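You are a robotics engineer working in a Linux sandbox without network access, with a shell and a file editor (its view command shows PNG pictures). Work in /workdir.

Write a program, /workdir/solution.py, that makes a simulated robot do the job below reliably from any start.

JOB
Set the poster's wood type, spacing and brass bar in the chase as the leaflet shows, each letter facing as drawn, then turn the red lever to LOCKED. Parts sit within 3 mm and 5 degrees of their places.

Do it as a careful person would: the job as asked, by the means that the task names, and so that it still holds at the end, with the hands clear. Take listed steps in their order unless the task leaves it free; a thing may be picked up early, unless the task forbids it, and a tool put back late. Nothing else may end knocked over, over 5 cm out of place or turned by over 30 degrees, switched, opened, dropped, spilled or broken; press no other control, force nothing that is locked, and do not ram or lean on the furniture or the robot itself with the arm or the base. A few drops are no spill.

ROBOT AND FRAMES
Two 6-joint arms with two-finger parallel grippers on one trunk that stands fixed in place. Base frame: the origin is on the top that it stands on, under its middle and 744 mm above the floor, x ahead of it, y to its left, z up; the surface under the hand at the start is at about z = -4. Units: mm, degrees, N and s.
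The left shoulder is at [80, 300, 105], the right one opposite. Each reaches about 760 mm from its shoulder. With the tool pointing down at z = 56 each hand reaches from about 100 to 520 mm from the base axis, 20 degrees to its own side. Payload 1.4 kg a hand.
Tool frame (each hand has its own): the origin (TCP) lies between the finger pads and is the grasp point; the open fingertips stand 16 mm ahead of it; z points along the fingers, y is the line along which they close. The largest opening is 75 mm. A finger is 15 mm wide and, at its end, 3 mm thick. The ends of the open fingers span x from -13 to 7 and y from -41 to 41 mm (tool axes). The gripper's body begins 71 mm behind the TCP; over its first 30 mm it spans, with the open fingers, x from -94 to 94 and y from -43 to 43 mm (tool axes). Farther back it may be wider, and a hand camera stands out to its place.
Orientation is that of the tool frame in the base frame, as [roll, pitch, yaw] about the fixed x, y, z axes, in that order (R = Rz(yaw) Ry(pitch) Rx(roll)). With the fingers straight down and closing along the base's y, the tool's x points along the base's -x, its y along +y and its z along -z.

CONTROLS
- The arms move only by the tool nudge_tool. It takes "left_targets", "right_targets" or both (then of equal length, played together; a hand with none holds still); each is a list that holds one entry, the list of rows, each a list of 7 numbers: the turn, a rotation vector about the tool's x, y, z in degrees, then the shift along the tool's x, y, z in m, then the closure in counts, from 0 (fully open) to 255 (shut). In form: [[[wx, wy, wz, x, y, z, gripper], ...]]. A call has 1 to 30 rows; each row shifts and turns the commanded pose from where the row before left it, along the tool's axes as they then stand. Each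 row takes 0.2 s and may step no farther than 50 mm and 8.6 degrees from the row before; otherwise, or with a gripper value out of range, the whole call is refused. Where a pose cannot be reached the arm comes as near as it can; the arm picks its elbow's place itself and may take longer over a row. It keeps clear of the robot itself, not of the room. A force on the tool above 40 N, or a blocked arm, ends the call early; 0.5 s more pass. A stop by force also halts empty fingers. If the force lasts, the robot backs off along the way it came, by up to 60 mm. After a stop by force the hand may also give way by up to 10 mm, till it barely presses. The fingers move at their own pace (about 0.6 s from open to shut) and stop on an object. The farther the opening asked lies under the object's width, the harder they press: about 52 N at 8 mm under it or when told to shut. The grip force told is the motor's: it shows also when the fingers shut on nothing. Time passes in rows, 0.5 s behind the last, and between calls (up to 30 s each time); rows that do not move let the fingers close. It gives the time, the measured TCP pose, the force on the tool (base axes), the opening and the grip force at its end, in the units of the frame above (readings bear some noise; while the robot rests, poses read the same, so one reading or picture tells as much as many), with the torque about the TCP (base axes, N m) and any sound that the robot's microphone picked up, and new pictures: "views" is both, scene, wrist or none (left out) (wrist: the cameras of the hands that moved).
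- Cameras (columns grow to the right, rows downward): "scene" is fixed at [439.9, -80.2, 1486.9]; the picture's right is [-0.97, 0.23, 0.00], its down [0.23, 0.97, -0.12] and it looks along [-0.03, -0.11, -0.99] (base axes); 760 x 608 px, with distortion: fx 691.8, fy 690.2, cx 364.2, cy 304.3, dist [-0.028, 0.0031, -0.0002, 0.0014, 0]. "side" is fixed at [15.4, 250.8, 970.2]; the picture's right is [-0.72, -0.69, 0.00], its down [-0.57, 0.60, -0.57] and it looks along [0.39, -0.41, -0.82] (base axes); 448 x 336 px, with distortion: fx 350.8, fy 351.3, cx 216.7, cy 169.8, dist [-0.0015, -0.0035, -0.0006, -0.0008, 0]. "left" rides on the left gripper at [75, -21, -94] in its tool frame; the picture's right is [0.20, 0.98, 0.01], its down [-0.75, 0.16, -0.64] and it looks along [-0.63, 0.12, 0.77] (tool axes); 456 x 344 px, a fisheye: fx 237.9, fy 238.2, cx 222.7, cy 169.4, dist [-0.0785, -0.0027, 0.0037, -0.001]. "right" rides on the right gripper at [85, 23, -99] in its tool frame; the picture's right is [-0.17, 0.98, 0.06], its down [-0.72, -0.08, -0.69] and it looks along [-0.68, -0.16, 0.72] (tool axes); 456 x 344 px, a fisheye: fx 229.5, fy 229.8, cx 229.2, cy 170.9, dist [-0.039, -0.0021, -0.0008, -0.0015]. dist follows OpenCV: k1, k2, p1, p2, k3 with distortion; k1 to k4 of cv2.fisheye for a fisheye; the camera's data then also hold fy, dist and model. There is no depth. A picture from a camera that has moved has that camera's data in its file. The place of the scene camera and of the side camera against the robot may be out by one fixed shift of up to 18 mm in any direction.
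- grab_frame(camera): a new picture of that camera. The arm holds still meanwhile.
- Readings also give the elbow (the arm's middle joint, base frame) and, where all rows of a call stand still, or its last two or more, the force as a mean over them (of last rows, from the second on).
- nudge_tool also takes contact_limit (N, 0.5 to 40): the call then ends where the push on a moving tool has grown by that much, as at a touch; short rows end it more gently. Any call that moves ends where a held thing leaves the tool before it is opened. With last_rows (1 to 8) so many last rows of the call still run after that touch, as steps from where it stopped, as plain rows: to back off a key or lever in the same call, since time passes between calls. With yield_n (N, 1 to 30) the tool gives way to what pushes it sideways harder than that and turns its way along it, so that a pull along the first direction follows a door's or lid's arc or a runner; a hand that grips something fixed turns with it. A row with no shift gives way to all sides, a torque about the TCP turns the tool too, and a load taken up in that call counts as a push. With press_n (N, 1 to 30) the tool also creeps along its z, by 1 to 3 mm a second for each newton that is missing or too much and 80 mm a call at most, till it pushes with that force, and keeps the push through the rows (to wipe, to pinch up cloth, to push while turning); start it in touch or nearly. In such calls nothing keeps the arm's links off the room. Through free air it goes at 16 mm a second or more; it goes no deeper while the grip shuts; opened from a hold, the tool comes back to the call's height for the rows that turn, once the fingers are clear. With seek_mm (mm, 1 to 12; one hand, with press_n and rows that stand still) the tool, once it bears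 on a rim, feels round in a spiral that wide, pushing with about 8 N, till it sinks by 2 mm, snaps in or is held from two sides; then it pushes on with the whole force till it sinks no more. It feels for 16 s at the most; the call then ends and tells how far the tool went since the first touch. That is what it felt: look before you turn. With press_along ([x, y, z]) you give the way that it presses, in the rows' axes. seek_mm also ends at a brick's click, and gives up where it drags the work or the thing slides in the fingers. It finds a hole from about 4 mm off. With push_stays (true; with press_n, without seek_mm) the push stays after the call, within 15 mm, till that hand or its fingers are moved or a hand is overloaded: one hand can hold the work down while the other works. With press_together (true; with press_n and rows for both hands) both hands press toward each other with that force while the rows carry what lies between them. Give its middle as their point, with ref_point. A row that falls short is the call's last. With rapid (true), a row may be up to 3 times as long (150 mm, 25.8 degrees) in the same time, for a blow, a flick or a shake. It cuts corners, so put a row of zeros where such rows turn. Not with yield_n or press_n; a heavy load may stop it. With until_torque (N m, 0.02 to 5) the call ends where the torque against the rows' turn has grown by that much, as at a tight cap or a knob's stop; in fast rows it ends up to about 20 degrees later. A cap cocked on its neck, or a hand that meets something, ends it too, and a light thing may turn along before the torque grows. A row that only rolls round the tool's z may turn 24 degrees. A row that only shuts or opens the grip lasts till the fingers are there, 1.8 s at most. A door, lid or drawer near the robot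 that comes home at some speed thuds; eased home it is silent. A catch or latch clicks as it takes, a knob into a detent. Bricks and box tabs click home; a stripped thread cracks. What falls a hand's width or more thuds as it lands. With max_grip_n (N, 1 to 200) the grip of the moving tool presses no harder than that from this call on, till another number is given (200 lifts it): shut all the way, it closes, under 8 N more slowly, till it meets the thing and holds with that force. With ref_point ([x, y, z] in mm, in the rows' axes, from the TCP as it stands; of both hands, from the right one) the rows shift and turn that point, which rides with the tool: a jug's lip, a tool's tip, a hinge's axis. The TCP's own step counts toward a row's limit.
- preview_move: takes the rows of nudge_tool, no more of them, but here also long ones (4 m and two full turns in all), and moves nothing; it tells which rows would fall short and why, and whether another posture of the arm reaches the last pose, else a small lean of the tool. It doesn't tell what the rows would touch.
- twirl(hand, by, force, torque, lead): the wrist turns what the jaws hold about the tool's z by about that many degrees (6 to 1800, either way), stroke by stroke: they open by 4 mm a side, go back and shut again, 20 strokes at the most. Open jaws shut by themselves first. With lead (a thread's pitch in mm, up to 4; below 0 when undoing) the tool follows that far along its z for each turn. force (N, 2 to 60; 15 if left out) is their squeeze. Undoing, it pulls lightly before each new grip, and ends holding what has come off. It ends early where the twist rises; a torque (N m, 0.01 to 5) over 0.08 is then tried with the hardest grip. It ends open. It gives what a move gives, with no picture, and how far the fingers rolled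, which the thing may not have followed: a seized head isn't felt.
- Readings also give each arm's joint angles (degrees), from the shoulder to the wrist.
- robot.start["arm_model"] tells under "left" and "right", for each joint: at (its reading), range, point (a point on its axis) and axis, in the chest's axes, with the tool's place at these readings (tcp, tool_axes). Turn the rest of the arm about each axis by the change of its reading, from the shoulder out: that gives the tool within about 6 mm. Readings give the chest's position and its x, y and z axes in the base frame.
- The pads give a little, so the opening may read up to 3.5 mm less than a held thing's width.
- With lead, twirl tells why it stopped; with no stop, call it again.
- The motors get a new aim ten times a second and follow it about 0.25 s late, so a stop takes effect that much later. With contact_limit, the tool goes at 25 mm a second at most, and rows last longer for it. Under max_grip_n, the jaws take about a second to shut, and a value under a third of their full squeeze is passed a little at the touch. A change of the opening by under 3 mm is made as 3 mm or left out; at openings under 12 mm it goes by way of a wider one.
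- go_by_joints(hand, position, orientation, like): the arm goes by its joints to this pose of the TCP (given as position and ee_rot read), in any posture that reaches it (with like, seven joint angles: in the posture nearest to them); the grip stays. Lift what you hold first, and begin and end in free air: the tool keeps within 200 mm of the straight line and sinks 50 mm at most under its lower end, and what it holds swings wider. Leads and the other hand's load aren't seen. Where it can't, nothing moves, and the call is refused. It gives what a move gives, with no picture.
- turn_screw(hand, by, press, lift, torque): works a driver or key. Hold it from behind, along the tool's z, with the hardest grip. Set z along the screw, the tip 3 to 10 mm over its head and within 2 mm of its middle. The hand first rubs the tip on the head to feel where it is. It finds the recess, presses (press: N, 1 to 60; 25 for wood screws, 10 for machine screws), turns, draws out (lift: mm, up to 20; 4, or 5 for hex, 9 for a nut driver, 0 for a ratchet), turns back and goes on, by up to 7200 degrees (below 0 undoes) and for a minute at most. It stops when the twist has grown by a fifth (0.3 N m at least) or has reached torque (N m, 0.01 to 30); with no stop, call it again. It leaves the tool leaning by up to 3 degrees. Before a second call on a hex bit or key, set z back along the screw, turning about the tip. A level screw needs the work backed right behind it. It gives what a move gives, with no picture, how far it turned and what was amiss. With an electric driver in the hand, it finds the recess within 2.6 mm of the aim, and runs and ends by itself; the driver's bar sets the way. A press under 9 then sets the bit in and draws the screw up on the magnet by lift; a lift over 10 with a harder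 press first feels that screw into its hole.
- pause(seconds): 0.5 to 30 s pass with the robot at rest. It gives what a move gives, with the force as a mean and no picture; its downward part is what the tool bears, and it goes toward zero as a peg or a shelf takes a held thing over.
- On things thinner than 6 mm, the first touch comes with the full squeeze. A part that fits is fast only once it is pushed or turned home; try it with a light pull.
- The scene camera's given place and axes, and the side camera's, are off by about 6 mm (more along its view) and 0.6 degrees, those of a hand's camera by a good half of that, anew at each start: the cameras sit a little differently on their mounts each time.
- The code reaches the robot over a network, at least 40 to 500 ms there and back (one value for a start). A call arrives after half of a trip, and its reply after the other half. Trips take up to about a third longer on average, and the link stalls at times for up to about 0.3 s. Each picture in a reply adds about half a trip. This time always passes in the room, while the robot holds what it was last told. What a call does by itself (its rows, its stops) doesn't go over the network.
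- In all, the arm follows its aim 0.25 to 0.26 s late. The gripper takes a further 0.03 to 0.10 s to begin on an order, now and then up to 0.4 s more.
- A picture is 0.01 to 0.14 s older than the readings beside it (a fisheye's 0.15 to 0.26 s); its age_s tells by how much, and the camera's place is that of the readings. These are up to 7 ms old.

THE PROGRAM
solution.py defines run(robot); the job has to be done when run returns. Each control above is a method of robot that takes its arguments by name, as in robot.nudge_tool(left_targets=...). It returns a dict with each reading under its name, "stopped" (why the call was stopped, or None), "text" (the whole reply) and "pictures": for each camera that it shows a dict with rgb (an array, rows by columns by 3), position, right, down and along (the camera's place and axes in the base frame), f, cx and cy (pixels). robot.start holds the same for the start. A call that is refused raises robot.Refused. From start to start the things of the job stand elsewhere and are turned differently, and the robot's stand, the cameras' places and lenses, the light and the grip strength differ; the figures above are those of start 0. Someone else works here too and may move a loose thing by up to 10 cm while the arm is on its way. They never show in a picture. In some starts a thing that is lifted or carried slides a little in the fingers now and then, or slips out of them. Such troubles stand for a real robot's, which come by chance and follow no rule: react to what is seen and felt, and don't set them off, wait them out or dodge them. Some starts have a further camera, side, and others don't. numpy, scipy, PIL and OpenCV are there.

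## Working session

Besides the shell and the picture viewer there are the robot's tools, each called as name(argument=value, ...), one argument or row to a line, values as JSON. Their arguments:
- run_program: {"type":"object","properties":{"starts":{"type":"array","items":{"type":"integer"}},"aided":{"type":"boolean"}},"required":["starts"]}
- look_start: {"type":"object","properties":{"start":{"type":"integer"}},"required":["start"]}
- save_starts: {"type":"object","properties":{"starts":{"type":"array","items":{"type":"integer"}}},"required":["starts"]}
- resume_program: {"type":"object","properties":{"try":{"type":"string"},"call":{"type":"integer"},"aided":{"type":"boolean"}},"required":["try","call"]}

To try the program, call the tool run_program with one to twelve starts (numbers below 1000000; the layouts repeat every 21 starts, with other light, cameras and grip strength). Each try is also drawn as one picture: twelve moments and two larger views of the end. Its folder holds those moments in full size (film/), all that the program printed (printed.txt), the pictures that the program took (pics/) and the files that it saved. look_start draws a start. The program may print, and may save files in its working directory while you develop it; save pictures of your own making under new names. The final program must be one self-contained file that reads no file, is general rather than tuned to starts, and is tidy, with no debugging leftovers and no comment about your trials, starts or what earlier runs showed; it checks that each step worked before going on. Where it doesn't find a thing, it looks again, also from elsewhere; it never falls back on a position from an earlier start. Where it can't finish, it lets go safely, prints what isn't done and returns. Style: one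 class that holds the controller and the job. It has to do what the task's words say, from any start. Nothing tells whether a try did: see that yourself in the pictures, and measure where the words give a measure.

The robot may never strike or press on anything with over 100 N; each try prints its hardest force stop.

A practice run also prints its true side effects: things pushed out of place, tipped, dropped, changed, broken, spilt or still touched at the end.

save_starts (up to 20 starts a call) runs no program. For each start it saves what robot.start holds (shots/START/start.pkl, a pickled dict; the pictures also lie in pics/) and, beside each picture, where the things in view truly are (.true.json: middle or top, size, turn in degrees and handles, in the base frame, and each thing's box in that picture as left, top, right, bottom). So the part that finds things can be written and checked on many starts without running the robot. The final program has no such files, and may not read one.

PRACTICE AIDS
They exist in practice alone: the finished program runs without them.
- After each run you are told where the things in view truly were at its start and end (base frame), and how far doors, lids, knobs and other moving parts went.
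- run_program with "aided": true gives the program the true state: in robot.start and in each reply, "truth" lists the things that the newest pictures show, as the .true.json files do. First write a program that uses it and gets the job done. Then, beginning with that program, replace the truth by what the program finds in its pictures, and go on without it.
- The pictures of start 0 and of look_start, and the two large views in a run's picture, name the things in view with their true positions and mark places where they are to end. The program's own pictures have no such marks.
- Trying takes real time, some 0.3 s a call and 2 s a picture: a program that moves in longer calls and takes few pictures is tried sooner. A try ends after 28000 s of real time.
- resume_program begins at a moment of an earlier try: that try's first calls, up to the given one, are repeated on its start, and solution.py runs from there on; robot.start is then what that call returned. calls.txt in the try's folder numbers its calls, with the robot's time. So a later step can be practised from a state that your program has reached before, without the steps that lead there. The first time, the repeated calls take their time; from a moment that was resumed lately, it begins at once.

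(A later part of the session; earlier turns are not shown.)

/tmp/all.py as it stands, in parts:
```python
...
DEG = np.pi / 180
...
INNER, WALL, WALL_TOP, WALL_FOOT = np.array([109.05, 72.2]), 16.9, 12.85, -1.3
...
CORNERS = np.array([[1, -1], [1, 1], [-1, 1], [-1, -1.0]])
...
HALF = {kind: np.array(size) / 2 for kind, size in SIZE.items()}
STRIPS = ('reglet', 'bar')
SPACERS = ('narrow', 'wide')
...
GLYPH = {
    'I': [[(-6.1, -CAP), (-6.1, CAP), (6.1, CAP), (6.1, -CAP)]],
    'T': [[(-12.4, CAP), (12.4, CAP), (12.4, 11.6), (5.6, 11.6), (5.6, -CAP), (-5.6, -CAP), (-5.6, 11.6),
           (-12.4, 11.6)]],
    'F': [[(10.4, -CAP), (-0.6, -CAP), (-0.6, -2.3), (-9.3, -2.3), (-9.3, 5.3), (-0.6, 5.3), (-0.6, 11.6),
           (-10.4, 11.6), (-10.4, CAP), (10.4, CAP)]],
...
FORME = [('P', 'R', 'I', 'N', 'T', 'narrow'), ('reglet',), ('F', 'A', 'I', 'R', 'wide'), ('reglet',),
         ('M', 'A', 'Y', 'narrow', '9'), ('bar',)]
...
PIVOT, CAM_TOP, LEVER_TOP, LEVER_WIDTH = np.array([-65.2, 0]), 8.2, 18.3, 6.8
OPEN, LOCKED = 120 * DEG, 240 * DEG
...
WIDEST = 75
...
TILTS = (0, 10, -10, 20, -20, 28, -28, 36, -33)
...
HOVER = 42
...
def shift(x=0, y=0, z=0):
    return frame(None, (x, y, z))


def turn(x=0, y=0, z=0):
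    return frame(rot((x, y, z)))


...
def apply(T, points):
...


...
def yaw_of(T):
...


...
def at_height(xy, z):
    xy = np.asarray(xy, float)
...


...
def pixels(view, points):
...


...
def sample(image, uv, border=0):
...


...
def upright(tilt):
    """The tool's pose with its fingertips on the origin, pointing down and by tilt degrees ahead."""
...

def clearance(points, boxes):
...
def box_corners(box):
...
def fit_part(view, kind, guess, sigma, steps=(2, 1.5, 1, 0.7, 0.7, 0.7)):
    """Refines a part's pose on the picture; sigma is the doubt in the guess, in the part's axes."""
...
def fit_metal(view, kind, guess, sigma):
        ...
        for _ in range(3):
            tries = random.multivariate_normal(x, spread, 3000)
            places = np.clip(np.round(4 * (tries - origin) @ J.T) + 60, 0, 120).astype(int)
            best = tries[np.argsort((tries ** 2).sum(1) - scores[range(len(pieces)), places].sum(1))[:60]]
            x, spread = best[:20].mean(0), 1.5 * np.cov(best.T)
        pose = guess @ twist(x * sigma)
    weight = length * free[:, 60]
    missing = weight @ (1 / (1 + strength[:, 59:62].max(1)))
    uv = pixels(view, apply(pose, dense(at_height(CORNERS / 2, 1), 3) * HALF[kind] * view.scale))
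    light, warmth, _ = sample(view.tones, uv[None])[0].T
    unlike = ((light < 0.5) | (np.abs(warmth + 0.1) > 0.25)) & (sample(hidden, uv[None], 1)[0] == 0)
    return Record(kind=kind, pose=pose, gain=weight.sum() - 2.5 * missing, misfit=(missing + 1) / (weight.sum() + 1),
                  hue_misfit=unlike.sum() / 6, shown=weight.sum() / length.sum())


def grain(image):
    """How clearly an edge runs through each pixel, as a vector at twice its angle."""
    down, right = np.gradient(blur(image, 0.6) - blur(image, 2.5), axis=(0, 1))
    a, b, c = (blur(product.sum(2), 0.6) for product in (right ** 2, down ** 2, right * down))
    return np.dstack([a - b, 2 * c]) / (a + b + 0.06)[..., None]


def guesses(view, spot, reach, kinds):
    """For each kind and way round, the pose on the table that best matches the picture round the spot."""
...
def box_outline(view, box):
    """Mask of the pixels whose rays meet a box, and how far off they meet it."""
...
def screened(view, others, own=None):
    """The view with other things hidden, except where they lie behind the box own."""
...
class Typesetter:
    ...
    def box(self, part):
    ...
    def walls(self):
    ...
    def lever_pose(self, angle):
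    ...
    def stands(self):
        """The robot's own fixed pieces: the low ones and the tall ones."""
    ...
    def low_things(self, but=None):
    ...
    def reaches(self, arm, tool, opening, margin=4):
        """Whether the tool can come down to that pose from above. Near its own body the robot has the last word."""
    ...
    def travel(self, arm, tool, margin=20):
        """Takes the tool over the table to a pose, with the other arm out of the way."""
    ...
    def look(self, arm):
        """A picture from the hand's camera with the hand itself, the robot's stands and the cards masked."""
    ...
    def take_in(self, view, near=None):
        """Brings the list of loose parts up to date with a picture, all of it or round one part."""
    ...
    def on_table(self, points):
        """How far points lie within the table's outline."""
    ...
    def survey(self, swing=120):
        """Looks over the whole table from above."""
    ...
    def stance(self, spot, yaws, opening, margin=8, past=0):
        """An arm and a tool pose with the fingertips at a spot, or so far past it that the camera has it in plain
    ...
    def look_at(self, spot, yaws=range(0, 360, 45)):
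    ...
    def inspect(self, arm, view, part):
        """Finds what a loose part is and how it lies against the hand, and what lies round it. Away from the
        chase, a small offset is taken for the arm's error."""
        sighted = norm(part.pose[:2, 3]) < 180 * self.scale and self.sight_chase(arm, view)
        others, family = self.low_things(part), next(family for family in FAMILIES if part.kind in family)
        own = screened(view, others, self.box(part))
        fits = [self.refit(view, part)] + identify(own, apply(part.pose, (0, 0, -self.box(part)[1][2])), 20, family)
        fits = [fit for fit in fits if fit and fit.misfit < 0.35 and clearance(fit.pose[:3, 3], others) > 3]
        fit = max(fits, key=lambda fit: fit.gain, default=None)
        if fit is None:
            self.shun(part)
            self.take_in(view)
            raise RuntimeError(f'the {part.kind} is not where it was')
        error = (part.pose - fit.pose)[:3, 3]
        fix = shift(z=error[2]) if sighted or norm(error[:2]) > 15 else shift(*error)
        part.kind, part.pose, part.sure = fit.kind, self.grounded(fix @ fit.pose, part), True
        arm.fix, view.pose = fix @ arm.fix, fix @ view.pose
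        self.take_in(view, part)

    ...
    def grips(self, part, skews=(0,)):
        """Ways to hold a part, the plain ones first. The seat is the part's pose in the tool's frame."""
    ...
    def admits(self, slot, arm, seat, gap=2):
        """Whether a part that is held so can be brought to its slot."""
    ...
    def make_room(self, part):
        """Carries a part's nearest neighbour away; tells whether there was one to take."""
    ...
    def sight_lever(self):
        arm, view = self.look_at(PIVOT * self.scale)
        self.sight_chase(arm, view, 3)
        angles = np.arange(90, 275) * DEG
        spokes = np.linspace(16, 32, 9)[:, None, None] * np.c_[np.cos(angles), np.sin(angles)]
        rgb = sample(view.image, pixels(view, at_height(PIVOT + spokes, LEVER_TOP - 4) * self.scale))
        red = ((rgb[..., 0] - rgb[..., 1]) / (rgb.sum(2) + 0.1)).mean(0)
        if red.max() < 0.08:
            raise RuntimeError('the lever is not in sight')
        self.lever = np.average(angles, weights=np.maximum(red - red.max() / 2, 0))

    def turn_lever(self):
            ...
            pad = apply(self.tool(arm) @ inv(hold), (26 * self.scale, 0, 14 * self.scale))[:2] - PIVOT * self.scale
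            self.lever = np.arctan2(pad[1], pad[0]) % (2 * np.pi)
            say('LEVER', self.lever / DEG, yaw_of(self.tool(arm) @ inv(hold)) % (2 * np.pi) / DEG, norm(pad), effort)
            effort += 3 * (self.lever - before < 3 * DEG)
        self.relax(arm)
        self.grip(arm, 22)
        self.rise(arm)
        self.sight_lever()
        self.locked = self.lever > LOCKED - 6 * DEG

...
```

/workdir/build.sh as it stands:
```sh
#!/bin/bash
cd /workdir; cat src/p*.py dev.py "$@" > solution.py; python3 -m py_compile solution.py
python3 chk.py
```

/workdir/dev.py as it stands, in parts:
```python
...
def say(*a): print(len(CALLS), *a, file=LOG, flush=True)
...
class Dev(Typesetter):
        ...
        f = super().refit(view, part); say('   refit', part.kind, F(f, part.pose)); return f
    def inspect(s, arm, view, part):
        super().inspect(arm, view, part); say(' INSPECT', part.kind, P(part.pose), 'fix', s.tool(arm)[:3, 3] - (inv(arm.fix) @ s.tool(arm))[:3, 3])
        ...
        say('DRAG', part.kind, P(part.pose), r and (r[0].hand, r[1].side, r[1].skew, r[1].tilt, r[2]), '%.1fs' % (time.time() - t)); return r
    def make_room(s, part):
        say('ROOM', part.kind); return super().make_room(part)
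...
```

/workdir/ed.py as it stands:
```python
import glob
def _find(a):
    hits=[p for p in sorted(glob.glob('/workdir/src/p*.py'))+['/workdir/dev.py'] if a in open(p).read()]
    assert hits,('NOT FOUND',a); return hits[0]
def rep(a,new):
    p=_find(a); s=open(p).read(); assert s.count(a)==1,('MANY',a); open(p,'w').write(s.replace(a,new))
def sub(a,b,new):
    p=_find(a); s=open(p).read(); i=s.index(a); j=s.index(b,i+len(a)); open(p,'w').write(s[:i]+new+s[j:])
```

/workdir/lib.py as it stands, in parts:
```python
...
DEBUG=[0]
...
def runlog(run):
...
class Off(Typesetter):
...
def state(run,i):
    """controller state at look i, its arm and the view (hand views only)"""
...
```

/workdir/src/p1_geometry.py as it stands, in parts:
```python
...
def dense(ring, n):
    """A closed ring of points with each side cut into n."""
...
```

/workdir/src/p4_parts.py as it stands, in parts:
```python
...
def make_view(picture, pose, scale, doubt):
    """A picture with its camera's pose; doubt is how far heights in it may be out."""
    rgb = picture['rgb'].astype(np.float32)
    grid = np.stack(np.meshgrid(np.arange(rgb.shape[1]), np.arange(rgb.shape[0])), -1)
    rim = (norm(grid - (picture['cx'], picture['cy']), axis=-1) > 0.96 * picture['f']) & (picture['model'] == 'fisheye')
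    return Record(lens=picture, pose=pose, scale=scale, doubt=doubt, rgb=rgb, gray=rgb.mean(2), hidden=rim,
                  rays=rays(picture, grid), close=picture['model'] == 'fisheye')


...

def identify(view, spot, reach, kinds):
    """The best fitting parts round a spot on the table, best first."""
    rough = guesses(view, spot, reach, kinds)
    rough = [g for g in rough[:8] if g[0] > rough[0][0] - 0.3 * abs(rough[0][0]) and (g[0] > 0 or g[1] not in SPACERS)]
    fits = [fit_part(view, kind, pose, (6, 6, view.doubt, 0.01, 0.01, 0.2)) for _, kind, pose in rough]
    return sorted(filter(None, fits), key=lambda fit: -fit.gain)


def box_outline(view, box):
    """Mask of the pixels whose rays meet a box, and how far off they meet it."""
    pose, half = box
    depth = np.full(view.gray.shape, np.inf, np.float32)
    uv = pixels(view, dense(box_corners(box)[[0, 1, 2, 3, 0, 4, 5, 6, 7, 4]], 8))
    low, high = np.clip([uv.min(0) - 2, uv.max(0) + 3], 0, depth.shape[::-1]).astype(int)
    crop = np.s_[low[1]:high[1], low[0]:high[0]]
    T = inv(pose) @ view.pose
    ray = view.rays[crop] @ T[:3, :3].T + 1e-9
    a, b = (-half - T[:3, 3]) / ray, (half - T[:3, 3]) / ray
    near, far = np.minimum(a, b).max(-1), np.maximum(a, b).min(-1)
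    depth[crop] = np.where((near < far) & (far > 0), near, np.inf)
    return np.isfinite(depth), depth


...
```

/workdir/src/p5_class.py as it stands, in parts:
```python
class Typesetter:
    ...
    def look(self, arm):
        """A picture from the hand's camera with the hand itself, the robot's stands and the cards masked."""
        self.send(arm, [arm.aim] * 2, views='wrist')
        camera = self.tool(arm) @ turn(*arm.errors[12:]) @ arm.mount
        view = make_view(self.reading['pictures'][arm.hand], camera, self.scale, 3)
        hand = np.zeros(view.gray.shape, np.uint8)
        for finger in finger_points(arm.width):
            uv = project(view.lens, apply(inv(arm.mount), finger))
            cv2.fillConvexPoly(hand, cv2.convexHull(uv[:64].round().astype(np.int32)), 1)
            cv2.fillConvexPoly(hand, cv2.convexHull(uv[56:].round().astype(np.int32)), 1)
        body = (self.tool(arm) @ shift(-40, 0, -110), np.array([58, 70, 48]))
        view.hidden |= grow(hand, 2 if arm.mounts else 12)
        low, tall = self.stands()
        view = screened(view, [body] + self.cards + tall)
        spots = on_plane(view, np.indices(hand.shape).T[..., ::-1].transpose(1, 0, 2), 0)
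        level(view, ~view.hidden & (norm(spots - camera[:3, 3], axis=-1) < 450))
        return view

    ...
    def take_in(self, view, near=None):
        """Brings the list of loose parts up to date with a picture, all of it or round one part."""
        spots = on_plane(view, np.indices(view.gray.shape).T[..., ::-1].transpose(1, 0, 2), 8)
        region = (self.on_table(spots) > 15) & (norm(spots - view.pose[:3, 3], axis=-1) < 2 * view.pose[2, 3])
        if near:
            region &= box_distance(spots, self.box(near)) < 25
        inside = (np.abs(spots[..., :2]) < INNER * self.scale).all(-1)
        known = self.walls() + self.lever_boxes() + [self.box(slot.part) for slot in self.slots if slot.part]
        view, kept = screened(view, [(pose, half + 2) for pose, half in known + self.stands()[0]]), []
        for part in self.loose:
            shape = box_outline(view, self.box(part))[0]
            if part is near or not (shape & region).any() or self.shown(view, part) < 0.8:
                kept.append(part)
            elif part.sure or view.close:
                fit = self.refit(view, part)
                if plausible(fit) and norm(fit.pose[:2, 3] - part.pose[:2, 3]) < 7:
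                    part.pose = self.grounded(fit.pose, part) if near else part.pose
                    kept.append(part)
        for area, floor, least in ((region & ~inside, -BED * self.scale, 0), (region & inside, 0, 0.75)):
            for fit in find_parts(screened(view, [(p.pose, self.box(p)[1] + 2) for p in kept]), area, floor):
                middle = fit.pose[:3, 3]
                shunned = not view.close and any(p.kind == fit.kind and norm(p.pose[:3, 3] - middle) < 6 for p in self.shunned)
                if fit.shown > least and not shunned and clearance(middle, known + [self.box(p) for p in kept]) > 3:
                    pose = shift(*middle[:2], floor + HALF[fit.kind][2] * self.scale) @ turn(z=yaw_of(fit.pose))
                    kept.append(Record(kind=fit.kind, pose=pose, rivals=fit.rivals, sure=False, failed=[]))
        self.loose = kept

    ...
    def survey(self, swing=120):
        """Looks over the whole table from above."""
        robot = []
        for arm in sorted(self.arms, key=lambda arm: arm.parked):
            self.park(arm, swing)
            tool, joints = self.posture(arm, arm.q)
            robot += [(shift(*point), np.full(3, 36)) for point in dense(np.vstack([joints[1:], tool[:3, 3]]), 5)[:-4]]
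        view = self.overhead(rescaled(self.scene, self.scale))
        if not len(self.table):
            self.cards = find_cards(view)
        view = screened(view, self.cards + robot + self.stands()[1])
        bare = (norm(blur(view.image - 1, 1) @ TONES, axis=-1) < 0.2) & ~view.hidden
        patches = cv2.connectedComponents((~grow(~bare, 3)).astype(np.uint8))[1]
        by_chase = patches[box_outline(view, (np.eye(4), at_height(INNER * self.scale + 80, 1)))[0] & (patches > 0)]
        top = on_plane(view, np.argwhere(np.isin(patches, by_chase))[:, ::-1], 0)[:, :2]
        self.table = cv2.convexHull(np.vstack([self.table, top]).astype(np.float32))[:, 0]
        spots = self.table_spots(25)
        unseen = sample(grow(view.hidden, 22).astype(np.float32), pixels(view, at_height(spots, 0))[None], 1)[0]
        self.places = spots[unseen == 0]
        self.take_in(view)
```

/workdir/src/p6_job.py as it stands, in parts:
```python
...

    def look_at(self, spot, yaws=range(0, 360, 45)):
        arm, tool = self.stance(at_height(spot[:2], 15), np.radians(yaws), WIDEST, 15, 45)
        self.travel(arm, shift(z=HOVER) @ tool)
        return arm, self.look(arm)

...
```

```bash
cd /workdir && export OMP_NUM_THREADS=1; cat src/p1_geometry.py | sed -n 1,80p; sed -n 140,200p src/p1_geometry.py; cat > t_pen.py <<'EOF'
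from lib import *
import glob,os
for f in sorted(glob.glob('runs/02[0-3]_*/log.pkl')):
    run=f.split('/')[1]; start,C,V=runlog(run)
    i=[k for k,v in enumerate(V) if v[1]=='scene' and k>3][0]+1
    d=Off(); vars(d).update(pickle.loads(V[i][2]))
    out=[]
    for name,things in (('wall',d.walls()),('stand',d.stands()[0])):
        things=[(p,h+(0,0,100)) for p,h in things]
        c=[(clearance(dense(box_corners(d.box(p))[:4],24),things),p.kind) for p in d.loose]; out.append('%s %.1f %s'%(name,*min(c)))
    c=[(d.on_table(box_corners(d.box(p))).min(),p.kind) for p in d.loose]
    print(run,len(d.loose),out,'edge %.0f %s'%min(c))
EOF
python3 t_pen.py
```

```text
# ---------------------------------------------------------------- geometry


def rot(vector):
    return cv2.Rodrigues(np.asarray(vector, float).reshape(3, 1))[0]


def rotvec(R):
    return Rotation.from_matrix(R).as_rotvec()


def frame(R=None, p=(0, 0, 0)):
    T = np.eye(4)
    if R is not None:
        T[:3, :3] = R
    T[:3, 3] = p
    return T


def shift(x=0, y=0, z=0):
    return frame(None, (x, y, z))


def turn(x=0, y=0, z=0):
    return frame(rot((x, y, z)))


def twist(x):
    return frame(rot(x[3:6]), x[:3])


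def inv(T):
    return frame(T[:3, :3].T, -T[:3, :3].T @ T[:3, 3])


def rescaled(T, factor):
    return frame(T[:3, :3], T[:3, 3] * factor)


def apply(T, points):
    return np.asarray(points, float) @ T[:3, :3].T + T[:3, 3]


def between(A, B):
    """The shift and the turn that lead from A to B, in A's axes."""
    D = inv(A) @ B
    return np.r_[D[:3, 3], rotvec(D[:3, :3])]


def wrap(angle, period=2 * np.pi):
    return (angle + period / 2) % period - period / 2


def yaw_of(T):
    return np.arctan2(-T[0, 1], T[1, 1])


def axes_frame(axes, position):
    U, _, V = np.linalg.svd(np.array(axes, float).T)
    return frame(U @ V, position)


def at_height(xy, z):
    xy = np.asarray(xy, float)
    return np.concatenate([xy, np.full(xy.shape[:-1] + (1,), z)], -1)


def dense(ring, n):
    """A closed ring of points with each side cut into n."""
    t = np.arange(n)[:, None] / n
    return (ring[:, None] * (1 - t) + np.roll(ring, -1, 0)[:, None] * t).reshape(-1, 3)


def box_distance(points, box):
    """Distance of points from a box (pose of its middle, half sizes); negative inside."""
    pose, half = box
    d = np.abs((points - pose[:3, 3]) @ pose[:3, :3]) - half
    return norm(np.maximum(d, 0), axis=-1) + np.minimum(d.max(-1), 0)


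        t = np.minimum(np.arctan2(r, P[..., 2]), 1.5)
        gain = t * np.polyval([*k[3::-1], 1], t * t) / r
        x, y = P[..., 0] * gain, P[..., 1] * gain
    else:
        z = np.maximum(P[..., 2], np.hypot(P[..., 0], P[..., 1]) / 1.5 + 1e-6)
        x, y = distort(k, P[..., 0] / z, P[..., 1] / z)
    return np.stack([lens['f'] * x + lens['cx'], lens['fy'] * y + lens['cy']], -1)


def distort(k, a, b):
    r2 = a * a + b * b
    gain = 1 + r2 * (k[0] + r2 * (k[1] + r2 * k[4]))
    return (a * gain + 2 * k[2] * a * b + k[3] * (r2 + 2 * a * a),
            b * gain + k[2] * (r2 + 2 * b * b) + 2 * k[3] * a * b)


def rays(lens, uv):
    """Directions of pixels, in the camera's frame."""
    uv, k = np.asarray(uv, float), lens['dist']
    x, y = (uv[..., 0] - lens['cx']) / lens['f'], (uv[..., 1] - lens['cy']) / lens['fy']
    if lens['model'] == 'fisheye':
        t = d = np.hypot(x, y) + 1e-12
        for _ in range(10):
            t = np.minimum(d / np.polyval([*k[3::-1], 1], t * t), 1.5)
        return np.stack([x * np.sin(t) / d, y * np.sin(t) / d, np.cos(t)], -1)
    a, b = x, y
    for _ in range(8):
        u, v = distort(k, a, b)
        a, b = a + x - u, b + y - v
    d = np.stack([a, b, np.ones_like(a)], -1)
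    return d / norm(d, axis=-1, keepdims=True)


def pixels(view, points):
    return project(view.lens, apply(inv(view.pose), points))


def on_plane(view, uv, z):
    """Where pixels meet the level plane at z; far away for those that look up."""
    d = rays(view.lens, uv) @ view.pose[:3, :3].T
    return view.pose[:3, 3] + d * ((z - view.pose[2, 3]) / np.minimum(d[..., 2], -1e-3))[..., None]


def sample(image, uv, border=0):
    uv = np.asarray(uv, np.float32)
    return cv2.remap(image, uv[..., 0], uv[..., 1], cv2.INTER_LINEAR, borderValue=(border,) * 4)


def blur(image, sigma):
    return cv2.GaussianBlur(np.asarray(image, np.float32), (0, 0), sigma)


def disc(radius):
    return cv2.getStructuringElement(cv2.MORPH_ELLIPSE, (2 * int(radius) + 1,) * 2)


def grow(mask, radius):
    return cv2.dilate(mask.astype(np.uint8), disc(radius)) > 0


020_start21 19 ['wall 15.3 M', 'stand 10.3 I'] edge 95 R
020_start23 19 ['wall 14.9 I', 'stand 9.9 F'] edge 127 A
020_start24 19 ['wall 23.8 reglet', 'stand 12.8 9'] edge 46 narrow
020_start25 19 ['wall 25.5 Y', 'stand 0.0 F'] edge 142 narrow
020_start27 19 ['wall 18.9 M', 'stand 14.8 P'] edge 122 reglet
020_start28 18 ['wall 20.0 wide', 'stand 13.9 reglet'] edge 69 reglet
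020_start29 19 ['wall 18.7 F', 'stand 3.7 A'] edge 117 N
020_start30 19 ['wall 16.2 narrow', 'stand 40.3 I'] edge 65 Y
020_start31 18 ['wall 14.3 N', 'stand 18.6 N'] edge 78 reglet
021_start24 19 ['wall 23.8 reglet', 'stand 12.8 9'] edge 46 narrow
021_start25 19 ['wall 25.5 Y', 'stand 0.0 F'] edge 142 narrow
021_start28 18 ['wall 20.2 P', 'stand 13.2 reglet'] edge 69 reglet
021_start30 19 ['wall 15.9 narrow', 'stand 40.3 I'] edge 65 Y
022_start11 20 ['wall 11.8 P', 'stand -21.2 bar'] edge -68 bar
022_start12 18 ['wall 50.0 A', 'stand 11.2 R'] edge 123 A
022_start13 20 ['wall 14.9 reglet', 'stand 15.2 P'] edge 0 narrow
022_start14 19 ['wall 16.1 F', 'stand -1.6 I'] edge 89 Y
022_start15 19 ['wall 18.6 F', 'stand 16.4 T'] edge 115 T
022_start16 12 ['wall 16.8 T', 'stand 15.2 T'] edge 36 bar
022_start17 19 ['wall 18.2 narrow', 'stand 42.3 I'] edge 107 T
022_start18 20 ['wall 19.9 narrow', 'stand 31.9 I'] edge -20 reglet
022_start19 19 ['wall 24.4 A', 'stand 42.8 A'] edge 103 A
022_start20 19 ['wall 2.7 narrow', 'stand 12.7 9'] edge 45 wide
023_start100 19 ['wall 16.3 T', 'stand 16.7 T'] edge 115 reglet
023_start105 19 ['wall 15.2 M', 'stand 11.0 I'] edge 99 R
023_start106 19 ['wall 20.4 P', 'stand 11.5 9'] edge 90 9
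023_start107 19 ['wall 14.3 I', 'stand 9.0 F'] edge 127 A
023_start108 19 ['wall 23.8 reglet', 'stand 12.4 9'] edge 43 narrow
023_start109 19 ['wall 26.3 Y', 'stand 0.2 F'] edge 143 narrow
023_start110 19 ['wall 17.0 I', 'stand 24.2 P'] edge 98 Y
023_start111 19 ['wall 18.4 M', 'stand 13.1 P'] edge 118 reglet
023_start112 19 ['wall 19.0 P', 'stand 15.1 reglet'] edge 106 T
023_start16 18 ['wall 16.7 T', 'stand 14.9 T'] edge 114 reglet
```

```bash
cd /workdir && export OMP_NUM_THREADS=1; cp -r src old/src_023; cat > e6.py <<'EOF'
from ed import *
sub("    def look_at(self, spot", "    def inspect(", '''    def look_at(self, spot, yaws=()):
        """Takes a close picture of a spot, with the hand turned one of these ways if there is room for that."""
        for turns, past in itertools.product((yaws, range(0, 360, 45)), (45, 10)):
            try:
                arm, tool = self.stance(at_height(spot[:2], 15), np.radians(turns), WIDEST, 15, past)
            except RuntimeError:
                continue
            self.travel(arm, shift(z=HOVER) @ tool)
            return arm, self.look(arm)
        raise RuntimeError('a place cannot be looked at')

''')
rep('''"""A picture with its camera's pose; doubt is how far heights in it may be out."""''',
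    '''"""A picture with its camera's pose; doubt is how far heights in it may be out. No part lies within solids."""''')
rep("close=picture['model'] == 'fisheye')", "close=picture['model'] == 'fisheye', solids=[])")
sub("def identify(view", "def box_outline(", '''def has_room(view, kind, pose):
    core = dense(box_corners((pose, HALF[kind] * view.scale - 5))[:4], 12)
    return clearance(at_height(core[:, :2], -1), view.solids) > 0


def identify(view, spot, reach, kinds):
    """The best fitting parts round a spot on the table, best first."""
    rough = list(itertools.islice((g for g in guesses(view, spot, reach, kinds) if has_room(view, *g[1:])), 8))
    rough = [g for g in rough if g[0] > rough[0][0] - 0.3 * abs(rough[0][0]) and (g[0] > 0 or g[1] not in SPACERS)]
    fits = [fit_part(view, kind, pose, (6, 6, view.doubt, 0.01, 0.01, 0.2)) for _, kind, pose in rough]
    return sorted((fit for fit in fits if fit and has_room(view, fit.kind, fit.pose)), key=lambda fit: -fit.gain)


''')
rep("""        view = screened(view, [body] + self.cards + tall)
""", """        view = screened(view, [body] + self.cards + tall)
        view.solids = self.walls() + low
""")
rep("""        view = screened(view, self.cards + robot + self.stands()[1])
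""", """        low, tall = self.stands()
        view = screened(view, self.cards + robot + tall)
        view.solids = self.walls() + low
""")
sub("                middle = fit.pose[:3, 3]\n                shunned", "        self.loose = kept", '''                middle = at_height(fit.pose[:2, 3], floor + HALF[fit.kind][2] * self.scale)
                pose = shift(*middle) @ turn(z=yaw_of(fit.pose))
                part = Record(kind=fit.kind, pose=pose, rivals=fit.rivals, sure=False, failed=[])
                shunned = any(p.kind == fit.kind and norm(p.pose[:3, 3] - middle) < 6 for p in self.shunned)
                if (fit.shown > least and (view.close or not shunned)
                        and clearance(middle, known + [self.box(p) for p in kept]) > 3
                        and self.on_table(box_corners(self.box(part))).min() > 0):
                    kept.append(part)
''')
EOF
python3 e6.py && ./build.sh && grep -n -A4 "^def clearance" src/p*.py; python3 t_i2.py; grep -h -B3 "INSPECT" runs/02[23]_*/log.txt | awk '/edges chase/{s=$1} /INSPECT/{if ($1==s) print}' | sed -E 's/.*INSPECT ([a-zA-Z0-9]+) .*fix \[ *([-0-9.]+) +([-0-9.]+) +([-0-9.]+) *\]/\1 \4/' | awk '{a=$2<0?-$2:$2; n++; if(a>3) print} END{print n}' | tr '\n' ';'
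```

```text
find_parts undefined {'DEBUG'}
turn_lever undefined {'say'}
work undefined {'say'}
src/p2_edges.py:119:def clearance(points, boxes):
src/p2_edges.py-120-    middle = points.reshape(-1, 3).mean(0)
src/p2_edges.py-121-    return min([50] + [box_distance(points, box).min() for box in boxes if box_distance(middle, box) < 150])
src/p2_edges.py-122-
src/p2_edges.py-123-
(166, 71) 1.4 [('narrow', '(34.9 121.7 0.5 y106.4 t0.0)', 'g147 m0.11 h0.00 s1.00')]
[[[0.7  0.7  0.72]]]
scene
(424, 244) 1.3 [('I', '(34.5 116.5 6.5 y103.0 t0.2)', 'g12 m0.06 h0.06 s0.92'), ('I', '(34.2 117.4 6.5 y106.0 t0.1)', 'g11 m0.06 h0.03 s0.93')]
(419, 236) 1.2 [('narrow', '(34.7 120.1 2.1 y108.0 t0.0)', 'g0 m1.00 h0.00 s0.00')]
[-370.06 -613.18] [400.99 615.15]
55
(192, 47) 3.2 [('I', '(33.5 116.0 -1.4 y106.7 t1.2)', 'g93 m0.15 h0.23 s0.98')]
(234, 40) 1.2 [('I', '(34.8 116.5 8.6 y107.4 t0.7)', 'g-2 m0.45 h0.37 s0.03')]
92
(176, 42) 2.5 [('I', '(33.8 117.2 0.3 y106.6 t0.6)', 'g84 m0.13 h0.23 s0.99')]
242
(179, 37) 2.4 [('I', '(33.5 115.8 -1.6 y106.3 t0.8)', 'g50 m0.23 h0.61 s0.99')]
(224, 29) 2.3 [('I', '(32.9 115.1 -2.2 y115.8 t0.1)', 'g16 m0.29 h0.65 s0.94')]
(203, 45) 1.8 [('I', '(32.2 112.2 6.7 y125.0 t0.4)', 'g-4 m0.35 h0.77 s0.76')]
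(200, 23) 1.8 [('I', '(33.6 117.1 0.2 y106.3 t0.6)', 'g86 m0.15 h0.26 s0.99')]
R 4.34;bar 3.29;R 4.3;M 3.06;wide 3.18;9 3.38;9 3.36;narrow 3.14;R 13.81;I -9.07;9 10.54;R 20.47;9 16.1;I -3.43;N -4.14;R 11.27;N 13.21;I -6.02;R 15.54;9 3.83;R 4.02;120;
```

```bash
cd /workdir && export OMP_NUM_THREADS=1; cat > t_rim.py <<'EOF'
from lib import *
import glob
def rim(view,kind,pose):
    uv=pixels(view,apply(pose,dense(at_height(CORNERS,1),6)*HALF[kind]*view.scale))
    w=sample(view.tones,uv[None])[0][:,1]; return np.median(w)
d,arm,v=state('023_start108',29); d.loose=[p for p in d.loose if norm(p.pose[:2,3]-(7,180))>10]; d.take_in(v)
f=[x for x in DEBUG[1:] if x[2] and x[2][0].kind=='narrow'][0][2][0]; print('false',rim(v,'narrow',f.pose))
true=[];false=[]
for fn in sorted(glob.glob('runs/02[23]_*/log.txt')):
    run=fn.split('/')[1]; look=None
    for l in open(fn):
        w=l.split()
        if len(w)>2 and w[1]=='look': look=int(w[2])
        if len(w)>2 and w[1]=='INSPECT' and w[2] in SPACERS+('I',):
            d,arm,v=state(run,look); xy=np.array([float(w[3][1:]),float(w[4])])
            p=min(d.loose,key=lambda p:norm(p.pose[:2,3]-xy))
            own=screened(v,d.low_things(p),d.box(p))
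            fits=identify(own,apply(p.pose,(0,0,-d.box(p)[1][2])),20,SPACERS)
            if fits: (false if w[2]=='I' else true).append((round(float(rim(v,fits[0].kind,fits[0].pose)),2),round(float(fits[0].misfit),2),round(float(fits[0].hue_misfit),2)))
print(sorted(true)); print(sorted(false))
EOF
time python3 t_rim.py
```

```text
false 0.118621126
[(-0.07, 0.08, 0.0), (-0.07, 0.21, 0.0), (-0.06, 0.06, 0.0), (-0.06, 0.06, 0.0), (-0.06, 0.12, 0.0), (-0.06, 0.19, 0.0), (-0.05, 0.06, 0.0), (-0.05, 0.06, 0.0), (-0.05, 0.07, 0.0), (-0.05, 0.07, 0.0), (-0.05, 0.08, 0.0), (-0.05, 0.08, 0.0), (-0.05, 0.09, 0.0), (-0.05, 0.12, 0.0), (-0.05, 0.12, 0.0), (-0.05, 0.14, 0.0), (-0.05, 0.15, 0.0), (-0.05, 0.17, 0.0), (-0.05, 0.19, 0.0), (-0.04, 0.05, 0.0), (-0.04, 0.07, 0.0), (-0.04, 0.08, 0.0), (-0.04, 0.08, 0.0), (-0.04, 0.09, 0.0), (-0.04, 0.09, 0.0), (-0.04, 0.11, 0.0), (-0.04, 0.12, 0.0), (-0.04, 0.12, 0.0), (-0.04, 0.17, 0.0), (-0.04, 0.23, 0.0), (-0.03, 0.06, 0.0), (-0.03, 0.06, 0.0), (-0.03, 0.07, 0.0), (-0.03, 0.08, 0.0), (-0.03, 0.08, 0.0), (-0.03, 0.09, 0.0), (-0.03, 0.09, 0.0), (-0.03, 0.1, 0.0), (-0.03, 0.13, 0.0), (-0.03, 0.13, 0.0), (-0.03, 0.14, 0.0), (-0.03, 0.15, 0.0), (-0.03, 0.17, 0.0), (-0.03, 0.17, 0.0), (-0.03, 0.17, 0.0), (-0.03, 0.19, 0.0), (-0.03, 0.23, 0.0), (-0.03, 0.23, 0.0), (-0.02, 0.07, 0.0), (-0.02, 0.08, 0.0), (-0.02, 0.09, 0.0), (-0.02, 0.09, 0.0), (-0.02, 0.11, 0.0), (-0.02, 0.11, 0.0), (-0.02, 0.12, 0.0), (-0.01, 0.12, 0.0), (-0.01, 0.13, 0.0), (-0.01, 0.17, 0.0), (-0.01, 0.2, 0.0), (-0.0, 0.08, 0.0), (-0.0, 0.11, 0.0)]
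[(0.05, 0.16, 2.0), (0.06, 0.23, 2.0), (0.08, 0.1, 2.0), (0.08, 0.25, 2.0), (0.12, 0.12, 2.0), (0.14, 0.12, 2.0), (0.16, 0.19, 2.0), (0.17, 0.07, 2.0), (0.17, 0.07, 2.0), (0.17, 0.11, 2.0), (0.17, 0.17, 2.0), (0.18, 0.04, 0.83), (0.18, 0.06, 2.0), (0.18, 0.06, 2.0), (0.18, 0.07, 2.0), (0.18, 0.08, 2.0), (0.18, 0.11, 2.0), (0.18, 0.13, 2.0), (0.18, 0.15, 2.0), (0.19, 0.08, 2.0), (0.19, 0.1, 2.0), (0.19, 0.11, 2.0), (0.19, 0.11, 2.0), (0.19, 0.14, 2.0), (0.2, 0.05, 2.0), (0.2, 0.1, 2.0), (0.2, 0.12, 2.0), (0.2, 0.12, 2.0), (0.21, 0.03, 0.67), (0.21, 0.08, 2.0), (0.21, 0.14, 2.0), (0.21, 0.19, 1.17), (0.21, 0.28, 2.0), (0.21, 0.35, 2.0), (0.22, 0.06, 2.0), (0.22, 0.1, 2.0), (0.22, 0.1, 2.0), (0.22, 0.11, 2.0), (0.23, 0.06, 2.0), (0.23, 0.06, 2.0), (0.23, 0.06, 2.0), (0.23, 0.08, 2.0), (0.23, 0.09, 2.0), (0.23, 0.1, 2.0), (0.23, 0.1, 2.0), (0.23, 0.12, 2.0), (0.24, 0.06, 2.0), (0.24, 0.11, 2.0), (0.26, 0.07, 2.0), (0.26, 0.08, 2.0), (0.26, 0.08, 2.0), (0.27, 0.05, 2.0), (0.27, 0.07, 2.0), (0.28, 0.07, 2.0), (0.28, 0.07, 2.0), (0.28, 0.08, 2.0)]
real	0m27.551s
user	0m27.009s
sys	0m0.531s
```

```bash
cd /workdir && export OMP_NUM_THREADS=1; cat > t_marg.py <<'EOF'
from lib import *
import sys
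RUNS=['023_start105','023_start106','023_start107','023_start108','023_start109','023_start110','023_start111','023_start112','020_start29','021_start30','020_start31']+['022_start%d'%k for k in range(11,21)]
for run in RUNS[int(sys.argv[1])::2]:
    start,C,V=runlog(run)
    i=[k for k,v in enumerate(V) if v[1]=='scene' and k>3][0]+1
    for push,dx in ((0,0),(12,6),(12,-6)):
        d,_,_=state(run,i); d.make_way=lambda arm:None; d.route=lambda *a,**k:True
        d.cards=[(shift(-push)@p,h+(0,push/2,0)) for p,h in d.cards]
        for a in d.arms: a.base=shift(dx)@a.base
        bad=[]; worst=0
        for slot in d.slots:
            slot.part=part=Record(kind=slot.kind,pose=slot.pose.copy(),failed=[])
            c=next((g.cost for g,a in itertools.product(d.grips(part),d.arms) if d.admits(slot,a,g.seat)),None)
            if c is None: bad.append('set '+slot.kind)
            else: worst=max(worst,c)
            half,edge=d.box(part)[1],INNER[1]*d.scale-13
            for across in (35,-35) if slot.kind in STRIPS else (0,):
                spot=np.array([part.pose[0,3]-half[1]-10,np.clip(part.pose[1,3]+across,-edge,edge),6])
                try: d.stance(spot,(np.pi/2,-np.pi/2),0)
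                except RuntimeError: bad.append('push '+slot.kind)
            if slot.last and slot.kind not in GLYPH:
                for side in (1,-1):
                    try: d.stance(np.array([part.pose[0,3]-11,side*(INNER[1]*d.scale+26),2*half[2]+5]),(np.pi/2,-np.pi/2),0)
                    except RuntimeError: bad.append('sweep '+slot.kind)
        angles=np.arange(OPEN,LOCKED+20*DEG,10*DEG); best=0
        for tilt,arm,side in itertools.product(TILTS,d.arms,(np.pi,0)):
            hold=shift(26*d.scale,0,10.5*d.scale)@turn(z=side)@upright(tilt)
            best=max(best,len(list(itertools.takewhile(lambda a:d.reaches(arm,d.lever_pose(a)@hold,22),angles))))
        print(run,push,dx,'worst %.1f'%worst,'lever',best,'/',len(angles),bad,flush=True)
EOF
(python3 t_marg.py 0 > /tmp/m0.txt &) ; timeout 560 python3 t_marg.py 1 > /tmp/m1.txt; sleep 15; cat /tmp/m0.txt /tmp/m1.txt
```

```text
023_start105 0 0 worst 0.8 lever 14 / 14 []
023_start105 12 6 worst 0.8 lever 14 / 14 []
023_start105 12 -6 worst 0.8 lever 14 / 14 []
023_start107 0 0 worst 0.9 lever 14 / 14 []
023_start107 12 6 worst 0.9 lever 14 / 14 []
023_start107 12 -6 worst 0.9 lever 14 / 14 []
023_start109 0 0 worst 0.9 lever 14 / 14 []
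023_start109 12 6 worst 0.9 lever 14 / 14 []
023_start109 12 -6 worst 0.9 lever 14 / 14 []
023_start111 0 0 worst 1.0 lever 14 / 14 []
023_start111 12 6 worst 1.0 lever 14 / 14 []
023_start111 12 -6 worst 1.0 lever 14 / 14 []
020_start29 0 0 worst 0.9 lever 14 / 14 []
020_start29 12 6 worst 0.9 lever 14 / 14 []
020_start29 12 -6 worst 0.9 lever 14 / 14 []
020_start31 0 0 worst 0.9 lever 14 / 14 []
020_start31 12 6 worst 0.9 lever 14 / 14 []
020_start31 12 -6 worst 0.9 lever 14 / 14 []
022_start12 0 0 worst 0.9 lever 14 / 14 []
022_start12 12 6 worst 0.9 lever 14 / 14 []
022_start12 12 -6 worst 0.9 lever 14 / 14 []
022_start14 0 0 worst 0.8 lever 14 / 14 []
022_start14 12 6 worst 0.8 lever 14 / 14 []
022_start14 12 -6 worst 0.8 lever 14 / 14 []
022_start16 0 0 worst 0.8 lever 14 / 14 []
022_start16 12 6 worst 0.8 lever 14 / 14 []
022_start16 12 -6 worst 0.8 lever 14 / 14 []
022_start18 0 0 worst 0.9 lever 14 / 14 []
022_start18 12 6 worst 0.9 lever 14 / 14 []
022_start18 12 -6 worst 0.9 lever 14 / 14 []
022_start20 0 0 worst 0.8 lever 14 / 14 []
022_start20 12 6 worst 0.8 lever 14 / 14 []
022_start20 12 -6 worst 0.8 lever 14 / 14 []
023_start106 0 0 worst 0.9 lever 14 / 14 []
023_start106 12 6 worst 0.9 lever 14 / 14 []
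023_start106 12 -6 worst 0.9 lever 14 / 14 []
023_start108 0 0 worst 0.8 lever 14 / 14 []
023_start108 12 6 worst 0.8 lever 14 / 14 []
023_start108 12 -6 worst 0.8 lever 14 / 14 []
023_start110 0 0 worst 1.0 lever 14 / 14 []
023_start110 12 6 worst 0.9 lever 14 / 14 []
023_start110 12 -6 worst 1.0 lever 14 / 14 []
023_start112 0 0 worst 0.9 lever 14 / 14 []
023_start112 12 6 worst 0.9 lever 14 / 14 []
023_start112 12 -6 worst 0.9 lever 14 / 14 []
021_start30 0 0 worst 0.9 lever 14 / 14 []
021_start30 12 6 worst 0.9 lever 14 / 14 []
021_start30 12 -6 worst 0.9 lever 14 / 14 []
022_start11 0 0 worst 1.0 lever 14 / 14 []
022_start11 12 6 worst 1.0 lever 14 / 14 []
022_start11 12 -6 worst 1.0 lever 14 / 14 []
022_start13 0 0 worst 1.0 lever 13 / 14 []
022_start13 12 6 worst 0.9 lever 13 / 14 []
022_start13 12 -6 worst 1.0 lever 13 / 14 []
022_start15 0 0 worst 1.0 lever 13 / 14 []
022_start15 12 6 worst 1.0 lever 13 / 14 []
022_start15 12 -6 worst 1.0 lever 13 / 14 []
022_start17 0 0 worst 0.9 lever 14 / 14 []
022_start17 12 6 worst 0.9 lever 14 / 14 []
022_start17 12 -6 worst 0.9 lever 14 / 14 []
022_start19 0 0 worst 1.0 lever 14 / 14 []
022_start19 12 6 worst 1.0 lever 14 / 14 []
022_start19 12 -6 worst 1.0 lever 14 / 14 []
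```

```bash
cd /workdir && export OMP_NUM_THREADS=1; for f in runs/02[23]_*/log.txt; do echo -n "$(echo $f | cut -d/ -f2) "; grep LEVER $f | tail -3 | awk '{printf "%.1f/%s ", $3, $6}'; echo; done; cat runs/02[0-3]_*/log.txt | awk '/ look /{first=1} /refit/{if(first){line=$0; first=0}} /INSPECT/{print line}' | sed -E 's/.*refit ([a-zA-Z0-9]+) .*mis ([0-9.]+) hue ([0-9.]+).*/\1 \2 \3/' | awk '{n++} $2<0.35 && $3>0.3{printf "%s; ", $0} END{print n}'; cat fin.py
```

```text
022_start11 239.6/0 239.8/0 242.2/3 
022_start12 240.3/0 241.7/0 243.9/3 
022_start13 216.5/0 229.6/0 240.1/0 
022_start14 238.1/0 238.8/0 240.5/3 
022_start15 220.2/0 230.4/0 236.7/0 
022_start16 242.6/0 242.6/0 243.9/3 
022_start17 240.4/0 241.1/0 243.8/3 
022_start18 244.1/0 244.1/0 245.9/3 
022_start19 236.3/0 238.8/0 241.7/3 
022_start20 238.6/0 240.8/0 242.4/3 
023_start100 
023_start105 237.8/0 238.0/0 240.7/3 
023_start106 238.6/0 241.0/0 242.0/3 
023_start107 241.3/0 242.3/0 244.5/3 
023_start108 239.0/0 239.6/0 241.5/3 
023_start109 241.7/0 245.4/3 245.0/3 
023_start110 238.3/0 242.4/3 242.0/3 
023_start111 238.2/0 239.2/0 240.8/3 
023_start112 241.4/0 241.8/0 244.1/3 
023_start16 242.1/0 242.8/0 244.0/3 
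A 0.20 0.31; M 0.17 0.37; R 0.31 0.66; R 0.32 1.62; I 0.26 0.90; 9 0.25 1.08; 9 0.33 1.66; N 0.29 0.63; R 0.30 0.64; N 0.33 1.86; N 0.14 0.48; 794
# last hand picture of each try, rectified onto the chase, with the slots drawn
from lib import *
import sys
ims=[]
for r in sorted(glob.glob('runs/'+sys.argv[1]+'*')):
    run=r[5:]
    if len(sys.argv)>2 and run.split('start')[1] not in sys.argv[2:]: continue
    V=runlog(run)[2]; i=max(k for k in range(len(V)) if V[k][1]!='scene'); d,arm,v=state(run,i); d.sight_chase(arm,v)
    im,_=top_view(v,v.image,20*d.scale,(132*d.scale,96*d.scale),0.6*d.scale)
    ims.append(text(np.ascontiguousarray(np.clip(im[::-1,::-1]*190,0,255).astype(np.uint8))[:440,:320].copy(),run))
sheet(ims,'v/a.png',min(5,len(ims)))
```

```bash
cd /workdir && export OMP_NUM_THREADS=1; python3 fin.py 023
```

```text
(no output)
```

View /workdir/v/a.png

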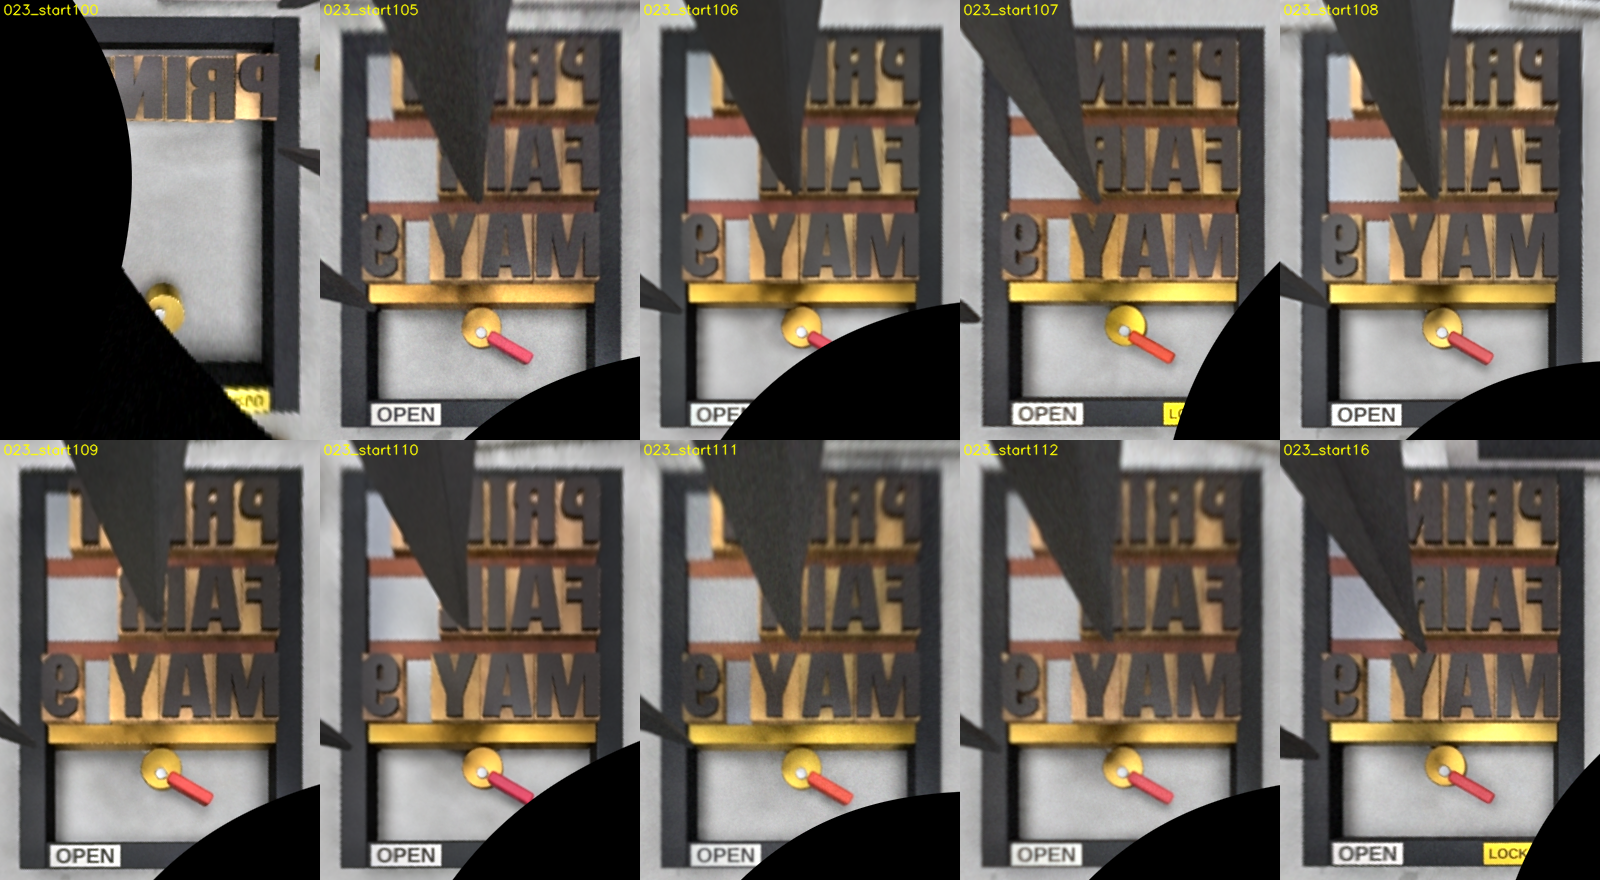

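```bash
cd /workdir && export OMP_NUM_THREADS=1; cat > e7.py <<'EOF'
from ed import *
sub("    uv = pixels(view, apply(pose, dense(at_height(CORNERS / 2, 1), 3)", "def grain(", '''    top, rim = (pixels(view, apply(pose, dense(at_height(CORNERS * share, 1), 3) * HALF[kind] * view.scale))[None]
                for share in (0.5, 1))
    light, warmth, _ = sample(view.tones, top)[0].T
    unlike = ((light < 0.5) | (np.abs(warmth + 0.1) > 0.25)) & (sample(hidden, top, 1)[0] == 0)
    wooden = np.median(sample(view.tones, rim)[..., 1]) > 0.08
    return Record(kind=kind, pose=pose, gain=weight.sum() - 2.5 * missing, misfit=(missing + 1) / (weight.sum() + 1),
                  hue_misfit=unlike.sum() / 6 + 0.6 * wooden, shown=weight.sum() / length.sum())


''')
rep("""        fits = [fit for fit in fits if fit and fit.misfit < 0.35 and clearance(fit.pose[:3, 3], others) > 3]
""", """        fits = [fit for fit in filter(None, fits)
                if fit.misfit < 0.35 and fit.hue_misfit < 1 and clearance(fit.pose[:3, 3], others) > 3]
""")
rep("arm, view = self.look_at(PIVOT * self.scale)", "arm, view = self.look_at(apply(self.lever_pose(self.lever), (20 * self.scale, 0, 0)))")
rep("self.locked = self.lever > LOCKED - 6 * DEG", "self.locked = self.lever > LOCKED - (6 if effort > 3 else 2) * DEG")
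rep("    def make_room(s, part):", "    def sight_lever(s):\n        super().sight_lever(); say('SEEN', s.lever / DEG)\n    def make_room(s, part):")
EOF
python3 e7.py && ./build.sh && python3 t_i2.py | head -2; cat > t_sur.py <<'EOF'
from lib import *
import sys,collections
want=collections.Counter(k for l in FORME for k in l)
for f in sorted(glob.glob('runs/02[0-3]_*/log.pkl'))[int(sys.argv[1])::2]:
    run=f.split('/')[1]; start,C,V=runlog(run)
    i=[k for k,v in enumerate(V) if v[1]=='scene' and k>3][0]
    old=pickle.loads(V[i+1][2])['loose']
    d,_,_=state(run,i); d.survey(); del DEBUG[1:]
    o,n=(collections.Counter(p.kind for p in l) for l in (old,d.loose))
    print(run,'old miss',list((want-o).elements()),'extra',list((o-want).elements()),'| new miss',list((want-n).elements()),'extra',list((n-want).elements()),flush=True)
EOF
(python3 t_sur.py 0 > /tmp/m0.txt 2>&1 &) ; timeout 540 python3 t_sur.py 1 > /tmp/m1.txt 2>&1; sleep 20; cat /tmp/m0.txt /tmp/m1.txt | grep -v "old miss \[\] extra \[\] | new miss \[\] extra \[\]"; cat /tmp/m?.txt | wc -l
```

```text
find_parts undefined {'DEBUG'}
turn_lever undefined {'say'}
work undefined {'say'}
(166, 71) 1.4 [('narrow', '(34.9 121.7 0.5 y106.4 t0.0)', 'g147 m0.11 h0.00 s1.00')]
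[[[0.7  0.7  0.72]]]
Still running in the background as job /tmp/bash_jobs.1000/71db0195c72e (pid 9900).
```

```bash
sleep 25; cat /tmp/bash_jobs.1000/71db0195c72e/stdout | tail -30; pgrep -f t_sur.py
```

```text
find_parts undefined {'DEBUG'}
turn_lever undefined {'say'}
work undefined {'say'}
(166, 71) 1.4 [('narrow', '(34.9 121.7 0.5 y106.4 t0.0)', 'g147 m0.11 h0.00 s1.00')]
[[[0.7  0.7  0.72]]]
020_start29 old miss ['R'] extra ['N'] | new miss ['R'] extra ['N']
020_start31 old miss ['I', 'F'] extra ['P'] | new miss ['I', 'F'] extra ['P']
022_start12 old miss ['9'] extra [] | new miss ['9'] extra []
022_start16 old miss ['I', 'I', 'N', 'narrow', 'reglet', 'F', 'Y'] extra [] | new miss ['I'] extra []
022_start18 old miss [] extra ['reglet'] | new miss [] extra []
020_start28 old miss ['9'] extra [] | new miss ['9'] extra []
021_start28 old miss ['9'] extra [] | new miss ['9'] extra []
022_start11 old miss [] extra ['bar'] | new miss [] extra []
022_start13 old miss [] extra ['narrow'] | new miss [] extra ['narrow']
28
9913
```

```bash
cd /workdir && export OMP_NUM_THREADS=1; pkill -f t_sur.py; python3 - <<'EOF'
from ed import *
rep("""dense(at_height(CORNERS * share, 1), 3) * HALF[kind] * view.scale))[None]
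                for share in (0.5, 1))""", """dense(at_height(CORNERS * share, 1), n) * HALF[kind] * view.scale))[None]
                for share, n in ((0.5, 3), (1, 8)))""")
EOF
./build.sh; python3 t_i2.py | head -2
```

```text
find_parts undefined {'DEBUG'}
turn_lever undefined {'say'}
work undefined {'say'}
(166, 71) 1.4 [('narrow', '(34.9 121.7 0.5 y106.4 t0.0)', 'g147 m0.11 h0.60 s1.00')]
[[[0.7  0.7  0.72]]]
```

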